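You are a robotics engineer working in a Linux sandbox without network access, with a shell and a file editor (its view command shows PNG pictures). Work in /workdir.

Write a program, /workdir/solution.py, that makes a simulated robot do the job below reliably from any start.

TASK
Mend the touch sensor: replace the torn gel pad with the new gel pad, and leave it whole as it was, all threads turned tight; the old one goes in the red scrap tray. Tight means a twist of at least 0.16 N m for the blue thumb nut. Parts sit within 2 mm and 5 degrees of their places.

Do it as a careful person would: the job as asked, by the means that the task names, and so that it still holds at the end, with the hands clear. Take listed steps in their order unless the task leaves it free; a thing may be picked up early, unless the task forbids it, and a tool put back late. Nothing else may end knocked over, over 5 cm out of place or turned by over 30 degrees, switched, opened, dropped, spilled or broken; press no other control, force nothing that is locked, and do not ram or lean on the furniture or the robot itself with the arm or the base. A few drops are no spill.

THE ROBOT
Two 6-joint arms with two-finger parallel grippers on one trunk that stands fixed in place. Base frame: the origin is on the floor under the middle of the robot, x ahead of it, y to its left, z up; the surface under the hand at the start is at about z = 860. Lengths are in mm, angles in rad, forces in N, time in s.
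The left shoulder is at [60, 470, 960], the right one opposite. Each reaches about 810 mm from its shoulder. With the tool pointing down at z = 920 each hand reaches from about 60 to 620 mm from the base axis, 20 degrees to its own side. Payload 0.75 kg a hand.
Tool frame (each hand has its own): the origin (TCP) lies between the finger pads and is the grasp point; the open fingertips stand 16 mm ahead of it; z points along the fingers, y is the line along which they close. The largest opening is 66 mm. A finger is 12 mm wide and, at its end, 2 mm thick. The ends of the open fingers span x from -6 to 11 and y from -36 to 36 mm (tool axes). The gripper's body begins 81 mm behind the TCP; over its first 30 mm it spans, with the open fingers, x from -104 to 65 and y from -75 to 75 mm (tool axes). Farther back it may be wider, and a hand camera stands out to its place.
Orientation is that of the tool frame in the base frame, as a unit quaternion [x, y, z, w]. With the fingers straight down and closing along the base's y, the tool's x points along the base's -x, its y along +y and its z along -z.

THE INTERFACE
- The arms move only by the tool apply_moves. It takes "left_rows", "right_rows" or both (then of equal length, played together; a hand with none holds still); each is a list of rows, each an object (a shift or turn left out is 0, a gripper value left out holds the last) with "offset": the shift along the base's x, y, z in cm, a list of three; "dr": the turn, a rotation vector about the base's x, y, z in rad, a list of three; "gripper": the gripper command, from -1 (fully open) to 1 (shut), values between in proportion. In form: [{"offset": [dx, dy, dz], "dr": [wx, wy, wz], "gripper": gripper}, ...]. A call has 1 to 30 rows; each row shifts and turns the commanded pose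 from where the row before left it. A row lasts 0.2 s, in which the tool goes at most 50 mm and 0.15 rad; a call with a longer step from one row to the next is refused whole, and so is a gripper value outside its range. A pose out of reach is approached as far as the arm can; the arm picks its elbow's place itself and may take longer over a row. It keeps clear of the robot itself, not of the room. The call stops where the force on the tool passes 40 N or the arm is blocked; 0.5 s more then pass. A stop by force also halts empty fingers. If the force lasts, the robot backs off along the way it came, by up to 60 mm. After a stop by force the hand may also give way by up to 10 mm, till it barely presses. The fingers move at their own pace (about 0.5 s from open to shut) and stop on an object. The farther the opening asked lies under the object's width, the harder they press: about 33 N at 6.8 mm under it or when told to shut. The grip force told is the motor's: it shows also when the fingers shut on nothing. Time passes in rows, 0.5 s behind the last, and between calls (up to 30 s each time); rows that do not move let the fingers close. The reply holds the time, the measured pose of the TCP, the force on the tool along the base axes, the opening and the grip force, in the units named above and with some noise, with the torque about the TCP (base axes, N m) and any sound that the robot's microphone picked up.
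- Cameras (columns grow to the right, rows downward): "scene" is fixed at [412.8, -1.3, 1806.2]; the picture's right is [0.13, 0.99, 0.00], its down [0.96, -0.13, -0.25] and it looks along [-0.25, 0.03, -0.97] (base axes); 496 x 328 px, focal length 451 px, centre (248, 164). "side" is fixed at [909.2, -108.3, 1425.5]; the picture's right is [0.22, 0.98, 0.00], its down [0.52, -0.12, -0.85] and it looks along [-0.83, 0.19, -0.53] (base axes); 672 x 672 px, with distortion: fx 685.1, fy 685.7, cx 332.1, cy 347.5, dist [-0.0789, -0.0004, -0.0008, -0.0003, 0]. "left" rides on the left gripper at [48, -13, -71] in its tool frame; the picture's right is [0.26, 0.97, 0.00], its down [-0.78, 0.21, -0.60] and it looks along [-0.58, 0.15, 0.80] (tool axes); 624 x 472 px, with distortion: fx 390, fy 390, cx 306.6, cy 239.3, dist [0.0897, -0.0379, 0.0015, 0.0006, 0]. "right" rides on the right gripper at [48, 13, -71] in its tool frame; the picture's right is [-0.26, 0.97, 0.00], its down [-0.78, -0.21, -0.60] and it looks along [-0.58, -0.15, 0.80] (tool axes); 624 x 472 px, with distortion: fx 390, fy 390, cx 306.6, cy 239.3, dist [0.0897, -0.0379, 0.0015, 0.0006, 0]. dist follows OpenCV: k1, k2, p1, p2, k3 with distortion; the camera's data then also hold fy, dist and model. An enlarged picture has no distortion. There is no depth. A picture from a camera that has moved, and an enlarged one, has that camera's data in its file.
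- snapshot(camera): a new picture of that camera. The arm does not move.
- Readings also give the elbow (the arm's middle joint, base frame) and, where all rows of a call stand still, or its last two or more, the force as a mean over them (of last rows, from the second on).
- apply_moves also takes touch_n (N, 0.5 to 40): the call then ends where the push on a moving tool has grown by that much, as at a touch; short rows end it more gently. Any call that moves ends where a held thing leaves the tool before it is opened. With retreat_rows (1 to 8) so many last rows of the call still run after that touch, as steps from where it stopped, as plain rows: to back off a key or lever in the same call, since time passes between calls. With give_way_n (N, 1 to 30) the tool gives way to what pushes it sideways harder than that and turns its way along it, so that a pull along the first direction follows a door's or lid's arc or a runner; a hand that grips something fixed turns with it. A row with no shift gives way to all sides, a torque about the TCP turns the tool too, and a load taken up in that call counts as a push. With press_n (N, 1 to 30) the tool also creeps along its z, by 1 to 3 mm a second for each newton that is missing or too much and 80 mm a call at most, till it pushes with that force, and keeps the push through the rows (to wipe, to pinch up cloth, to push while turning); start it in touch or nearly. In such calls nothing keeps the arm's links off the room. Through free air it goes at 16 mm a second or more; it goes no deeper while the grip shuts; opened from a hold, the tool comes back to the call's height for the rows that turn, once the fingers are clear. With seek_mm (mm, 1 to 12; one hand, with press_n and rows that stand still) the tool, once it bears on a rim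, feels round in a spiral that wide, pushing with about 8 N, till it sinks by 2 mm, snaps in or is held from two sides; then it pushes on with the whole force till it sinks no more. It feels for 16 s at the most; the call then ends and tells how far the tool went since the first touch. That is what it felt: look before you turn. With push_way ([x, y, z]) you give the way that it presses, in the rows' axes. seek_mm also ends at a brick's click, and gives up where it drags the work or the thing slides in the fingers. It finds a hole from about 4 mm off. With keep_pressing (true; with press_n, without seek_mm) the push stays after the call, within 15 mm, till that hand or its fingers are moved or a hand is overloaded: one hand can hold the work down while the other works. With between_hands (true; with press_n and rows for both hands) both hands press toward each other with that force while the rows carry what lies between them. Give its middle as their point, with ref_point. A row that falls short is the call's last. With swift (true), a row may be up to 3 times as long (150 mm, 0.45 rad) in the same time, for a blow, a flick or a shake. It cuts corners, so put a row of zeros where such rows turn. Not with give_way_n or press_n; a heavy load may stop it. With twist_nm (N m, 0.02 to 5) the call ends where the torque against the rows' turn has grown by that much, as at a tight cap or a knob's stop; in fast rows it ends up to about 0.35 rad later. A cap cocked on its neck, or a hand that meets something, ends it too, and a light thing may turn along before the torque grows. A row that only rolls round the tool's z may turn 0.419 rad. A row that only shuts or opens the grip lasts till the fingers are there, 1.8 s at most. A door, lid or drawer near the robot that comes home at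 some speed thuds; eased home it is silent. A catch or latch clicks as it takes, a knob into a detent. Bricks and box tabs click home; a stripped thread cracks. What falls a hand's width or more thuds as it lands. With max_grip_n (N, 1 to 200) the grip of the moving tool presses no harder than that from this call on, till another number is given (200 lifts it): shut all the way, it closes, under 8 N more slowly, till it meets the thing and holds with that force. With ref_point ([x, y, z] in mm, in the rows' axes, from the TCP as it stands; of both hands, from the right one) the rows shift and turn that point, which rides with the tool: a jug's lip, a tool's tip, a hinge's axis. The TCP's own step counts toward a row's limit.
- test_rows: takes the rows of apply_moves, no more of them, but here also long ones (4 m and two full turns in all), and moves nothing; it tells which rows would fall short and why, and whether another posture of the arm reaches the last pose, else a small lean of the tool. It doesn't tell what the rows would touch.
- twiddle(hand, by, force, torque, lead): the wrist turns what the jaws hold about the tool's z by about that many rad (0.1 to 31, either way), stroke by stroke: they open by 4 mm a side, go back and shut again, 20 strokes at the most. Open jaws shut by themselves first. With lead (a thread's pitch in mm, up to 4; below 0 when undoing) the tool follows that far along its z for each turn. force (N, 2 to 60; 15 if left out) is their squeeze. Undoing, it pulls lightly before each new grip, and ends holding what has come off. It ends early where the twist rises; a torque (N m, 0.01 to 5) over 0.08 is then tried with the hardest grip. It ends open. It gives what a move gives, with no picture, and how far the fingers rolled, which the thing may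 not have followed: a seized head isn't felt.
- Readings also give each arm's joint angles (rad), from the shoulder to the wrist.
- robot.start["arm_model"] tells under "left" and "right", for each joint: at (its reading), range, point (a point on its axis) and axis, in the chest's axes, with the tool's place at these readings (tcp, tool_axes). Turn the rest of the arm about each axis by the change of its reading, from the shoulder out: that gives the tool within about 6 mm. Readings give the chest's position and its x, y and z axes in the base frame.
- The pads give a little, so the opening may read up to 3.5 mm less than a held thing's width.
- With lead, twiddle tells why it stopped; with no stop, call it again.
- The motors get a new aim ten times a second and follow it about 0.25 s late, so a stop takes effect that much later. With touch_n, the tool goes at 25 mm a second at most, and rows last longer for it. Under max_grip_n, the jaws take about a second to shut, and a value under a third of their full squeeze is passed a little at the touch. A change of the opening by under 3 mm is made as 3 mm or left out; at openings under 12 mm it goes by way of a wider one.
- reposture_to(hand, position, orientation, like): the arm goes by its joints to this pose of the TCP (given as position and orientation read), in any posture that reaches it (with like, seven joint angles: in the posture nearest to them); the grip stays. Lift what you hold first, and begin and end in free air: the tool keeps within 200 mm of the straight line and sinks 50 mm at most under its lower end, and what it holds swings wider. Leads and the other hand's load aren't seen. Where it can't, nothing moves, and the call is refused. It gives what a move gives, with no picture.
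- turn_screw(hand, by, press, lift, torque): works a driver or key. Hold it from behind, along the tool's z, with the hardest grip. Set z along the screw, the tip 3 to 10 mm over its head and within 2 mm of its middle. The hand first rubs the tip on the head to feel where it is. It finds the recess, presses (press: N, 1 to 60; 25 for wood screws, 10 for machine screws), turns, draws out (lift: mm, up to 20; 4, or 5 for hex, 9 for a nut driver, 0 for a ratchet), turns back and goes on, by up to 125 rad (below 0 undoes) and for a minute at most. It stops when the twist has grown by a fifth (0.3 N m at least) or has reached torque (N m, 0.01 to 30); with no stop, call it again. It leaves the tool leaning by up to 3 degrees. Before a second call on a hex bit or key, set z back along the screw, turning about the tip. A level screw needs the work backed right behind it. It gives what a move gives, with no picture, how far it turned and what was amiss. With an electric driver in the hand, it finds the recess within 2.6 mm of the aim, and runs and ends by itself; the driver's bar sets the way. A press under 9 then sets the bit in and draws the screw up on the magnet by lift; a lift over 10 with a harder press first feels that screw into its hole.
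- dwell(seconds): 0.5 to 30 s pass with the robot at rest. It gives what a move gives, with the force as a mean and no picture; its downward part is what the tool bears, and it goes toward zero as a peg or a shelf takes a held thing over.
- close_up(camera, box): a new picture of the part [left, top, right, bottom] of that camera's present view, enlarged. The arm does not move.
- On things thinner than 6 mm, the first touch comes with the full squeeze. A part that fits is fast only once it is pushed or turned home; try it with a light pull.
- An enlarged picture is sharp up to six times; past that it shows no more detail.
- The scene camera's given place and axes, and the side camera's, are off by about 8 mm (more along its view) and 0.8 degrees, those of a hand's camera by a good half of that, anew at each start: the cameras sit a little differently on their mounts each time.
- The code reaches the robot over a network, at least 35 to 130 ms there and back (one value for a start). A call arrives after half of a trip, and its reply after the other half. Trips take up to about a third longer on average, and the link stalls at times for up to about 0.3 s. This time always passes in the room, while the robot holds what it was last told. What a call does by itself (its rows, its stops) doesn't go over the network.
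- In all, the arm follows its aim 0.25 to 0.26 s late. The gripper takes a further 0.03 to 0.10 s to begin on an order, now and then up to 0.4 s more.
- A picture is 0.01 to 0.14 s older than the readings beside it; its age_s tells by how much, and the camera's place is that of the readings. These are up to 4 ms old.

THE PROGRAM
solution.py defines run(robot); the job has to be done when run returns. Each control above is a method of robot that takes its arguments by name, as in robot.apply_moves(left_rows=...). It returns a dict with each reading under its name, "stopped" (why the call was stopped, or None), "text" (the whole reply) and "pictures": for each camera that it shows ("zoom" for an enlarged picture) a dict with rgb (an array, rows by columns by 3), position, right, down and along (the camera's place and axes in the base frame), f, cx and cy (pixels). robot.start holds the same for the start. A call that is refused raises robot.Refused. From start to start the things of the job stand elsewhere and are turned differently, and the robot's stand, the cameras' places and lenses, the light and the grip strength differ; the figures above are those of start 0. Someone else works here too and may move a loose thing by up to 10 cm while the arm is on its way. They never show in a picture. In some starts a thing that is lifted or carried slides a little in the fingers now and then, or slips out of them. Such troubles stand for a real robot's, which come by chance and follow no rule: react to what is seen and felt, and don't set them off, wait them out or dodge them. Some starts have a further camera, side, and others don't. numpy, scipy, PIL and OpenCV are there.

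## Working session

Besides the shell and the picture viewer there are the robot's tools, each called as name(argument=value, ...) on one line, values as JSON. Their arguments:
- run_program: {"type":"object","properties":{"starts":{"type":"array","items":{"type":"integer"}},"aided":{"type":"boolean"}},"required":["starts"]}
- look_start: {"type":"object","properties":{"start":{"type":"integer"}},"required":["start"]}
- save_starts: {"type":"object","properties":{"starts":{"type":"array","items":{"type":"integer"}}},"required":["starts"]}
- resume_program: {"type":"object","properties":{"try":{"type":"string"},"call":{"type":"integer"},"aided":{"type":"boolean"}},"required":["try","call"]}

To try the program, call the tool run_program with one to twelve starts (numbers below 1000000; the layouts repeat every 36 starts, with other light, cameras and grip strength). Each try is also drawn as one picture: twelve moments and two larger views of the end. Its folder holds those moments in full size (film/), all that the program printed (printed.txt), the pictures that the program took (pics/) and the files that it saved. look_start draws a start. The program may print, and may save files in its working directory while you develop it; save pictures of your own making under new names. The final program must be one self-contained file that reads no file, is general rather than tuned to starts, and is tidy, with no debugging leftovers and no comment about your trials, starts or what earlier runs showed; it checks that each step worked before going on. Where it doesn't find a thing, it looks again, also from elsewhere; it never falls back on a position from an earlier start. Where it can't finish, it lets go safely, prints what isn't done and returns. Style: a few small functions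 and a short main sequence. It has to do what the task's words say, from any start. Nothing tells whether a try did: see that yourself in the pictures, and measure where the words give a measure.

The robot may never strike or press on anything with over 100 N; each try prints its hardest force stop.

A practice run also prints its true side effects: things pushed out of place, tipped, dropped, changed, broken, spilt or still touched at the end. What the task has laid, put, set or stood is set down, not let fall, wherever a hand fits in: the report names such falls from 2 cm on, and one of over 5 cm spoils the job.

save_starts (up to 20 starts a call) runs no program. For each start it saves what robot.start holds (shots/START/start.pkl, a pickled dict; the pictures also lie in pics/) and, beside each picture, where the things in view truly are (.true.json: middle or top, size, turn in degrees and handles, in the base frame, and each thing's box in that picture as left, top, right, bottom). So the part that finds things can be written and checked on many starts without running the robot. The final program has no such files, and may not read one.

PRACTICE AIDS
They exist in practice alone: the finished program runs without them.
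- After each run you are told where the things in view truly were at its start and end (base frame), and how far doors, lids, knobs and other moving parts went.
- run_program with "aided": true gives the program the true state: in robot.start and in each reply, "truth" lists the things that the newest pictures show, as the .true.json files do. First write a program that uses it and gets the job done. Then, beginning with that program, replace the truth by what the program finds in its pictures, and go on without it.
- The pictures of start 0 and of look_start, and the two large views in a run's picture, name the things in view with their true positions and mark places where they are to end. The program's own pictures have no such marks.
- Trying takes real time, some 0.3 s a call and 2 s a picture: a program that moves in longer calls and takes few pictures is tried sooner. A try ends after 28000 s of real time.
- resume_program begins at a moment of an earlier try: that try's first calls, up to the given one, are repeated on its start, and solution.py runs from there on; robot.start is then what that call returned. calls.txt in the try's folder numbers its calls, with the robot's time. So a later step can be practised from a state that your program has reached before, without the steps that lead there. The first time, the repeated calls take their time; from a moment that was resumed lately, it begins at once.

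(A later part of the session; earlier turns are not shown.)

View /workdir/t.png

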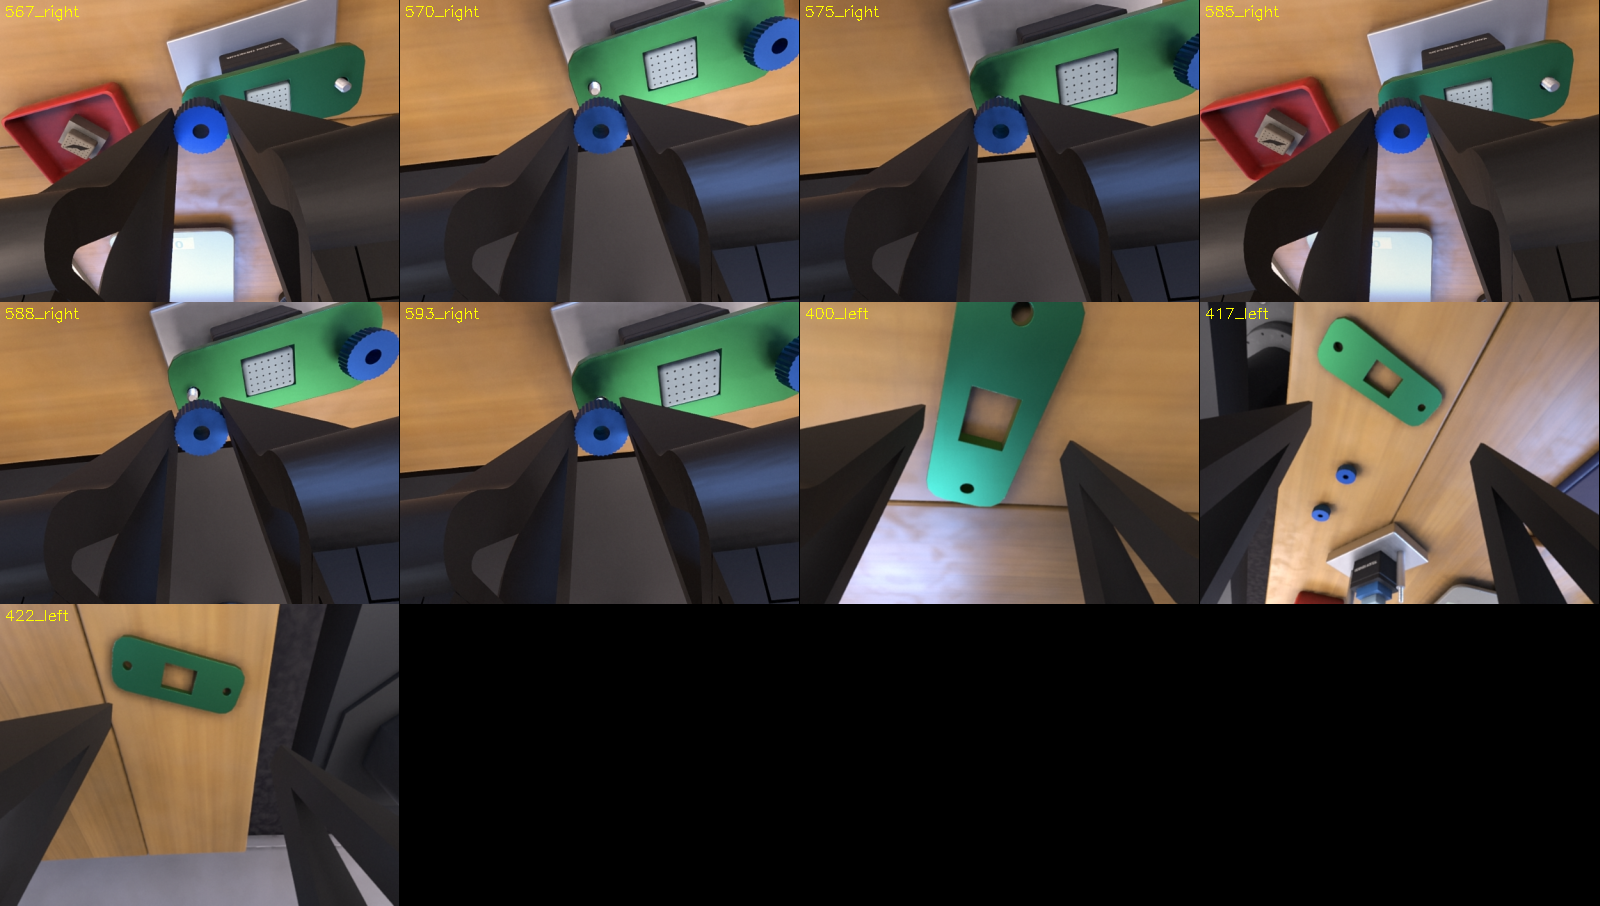

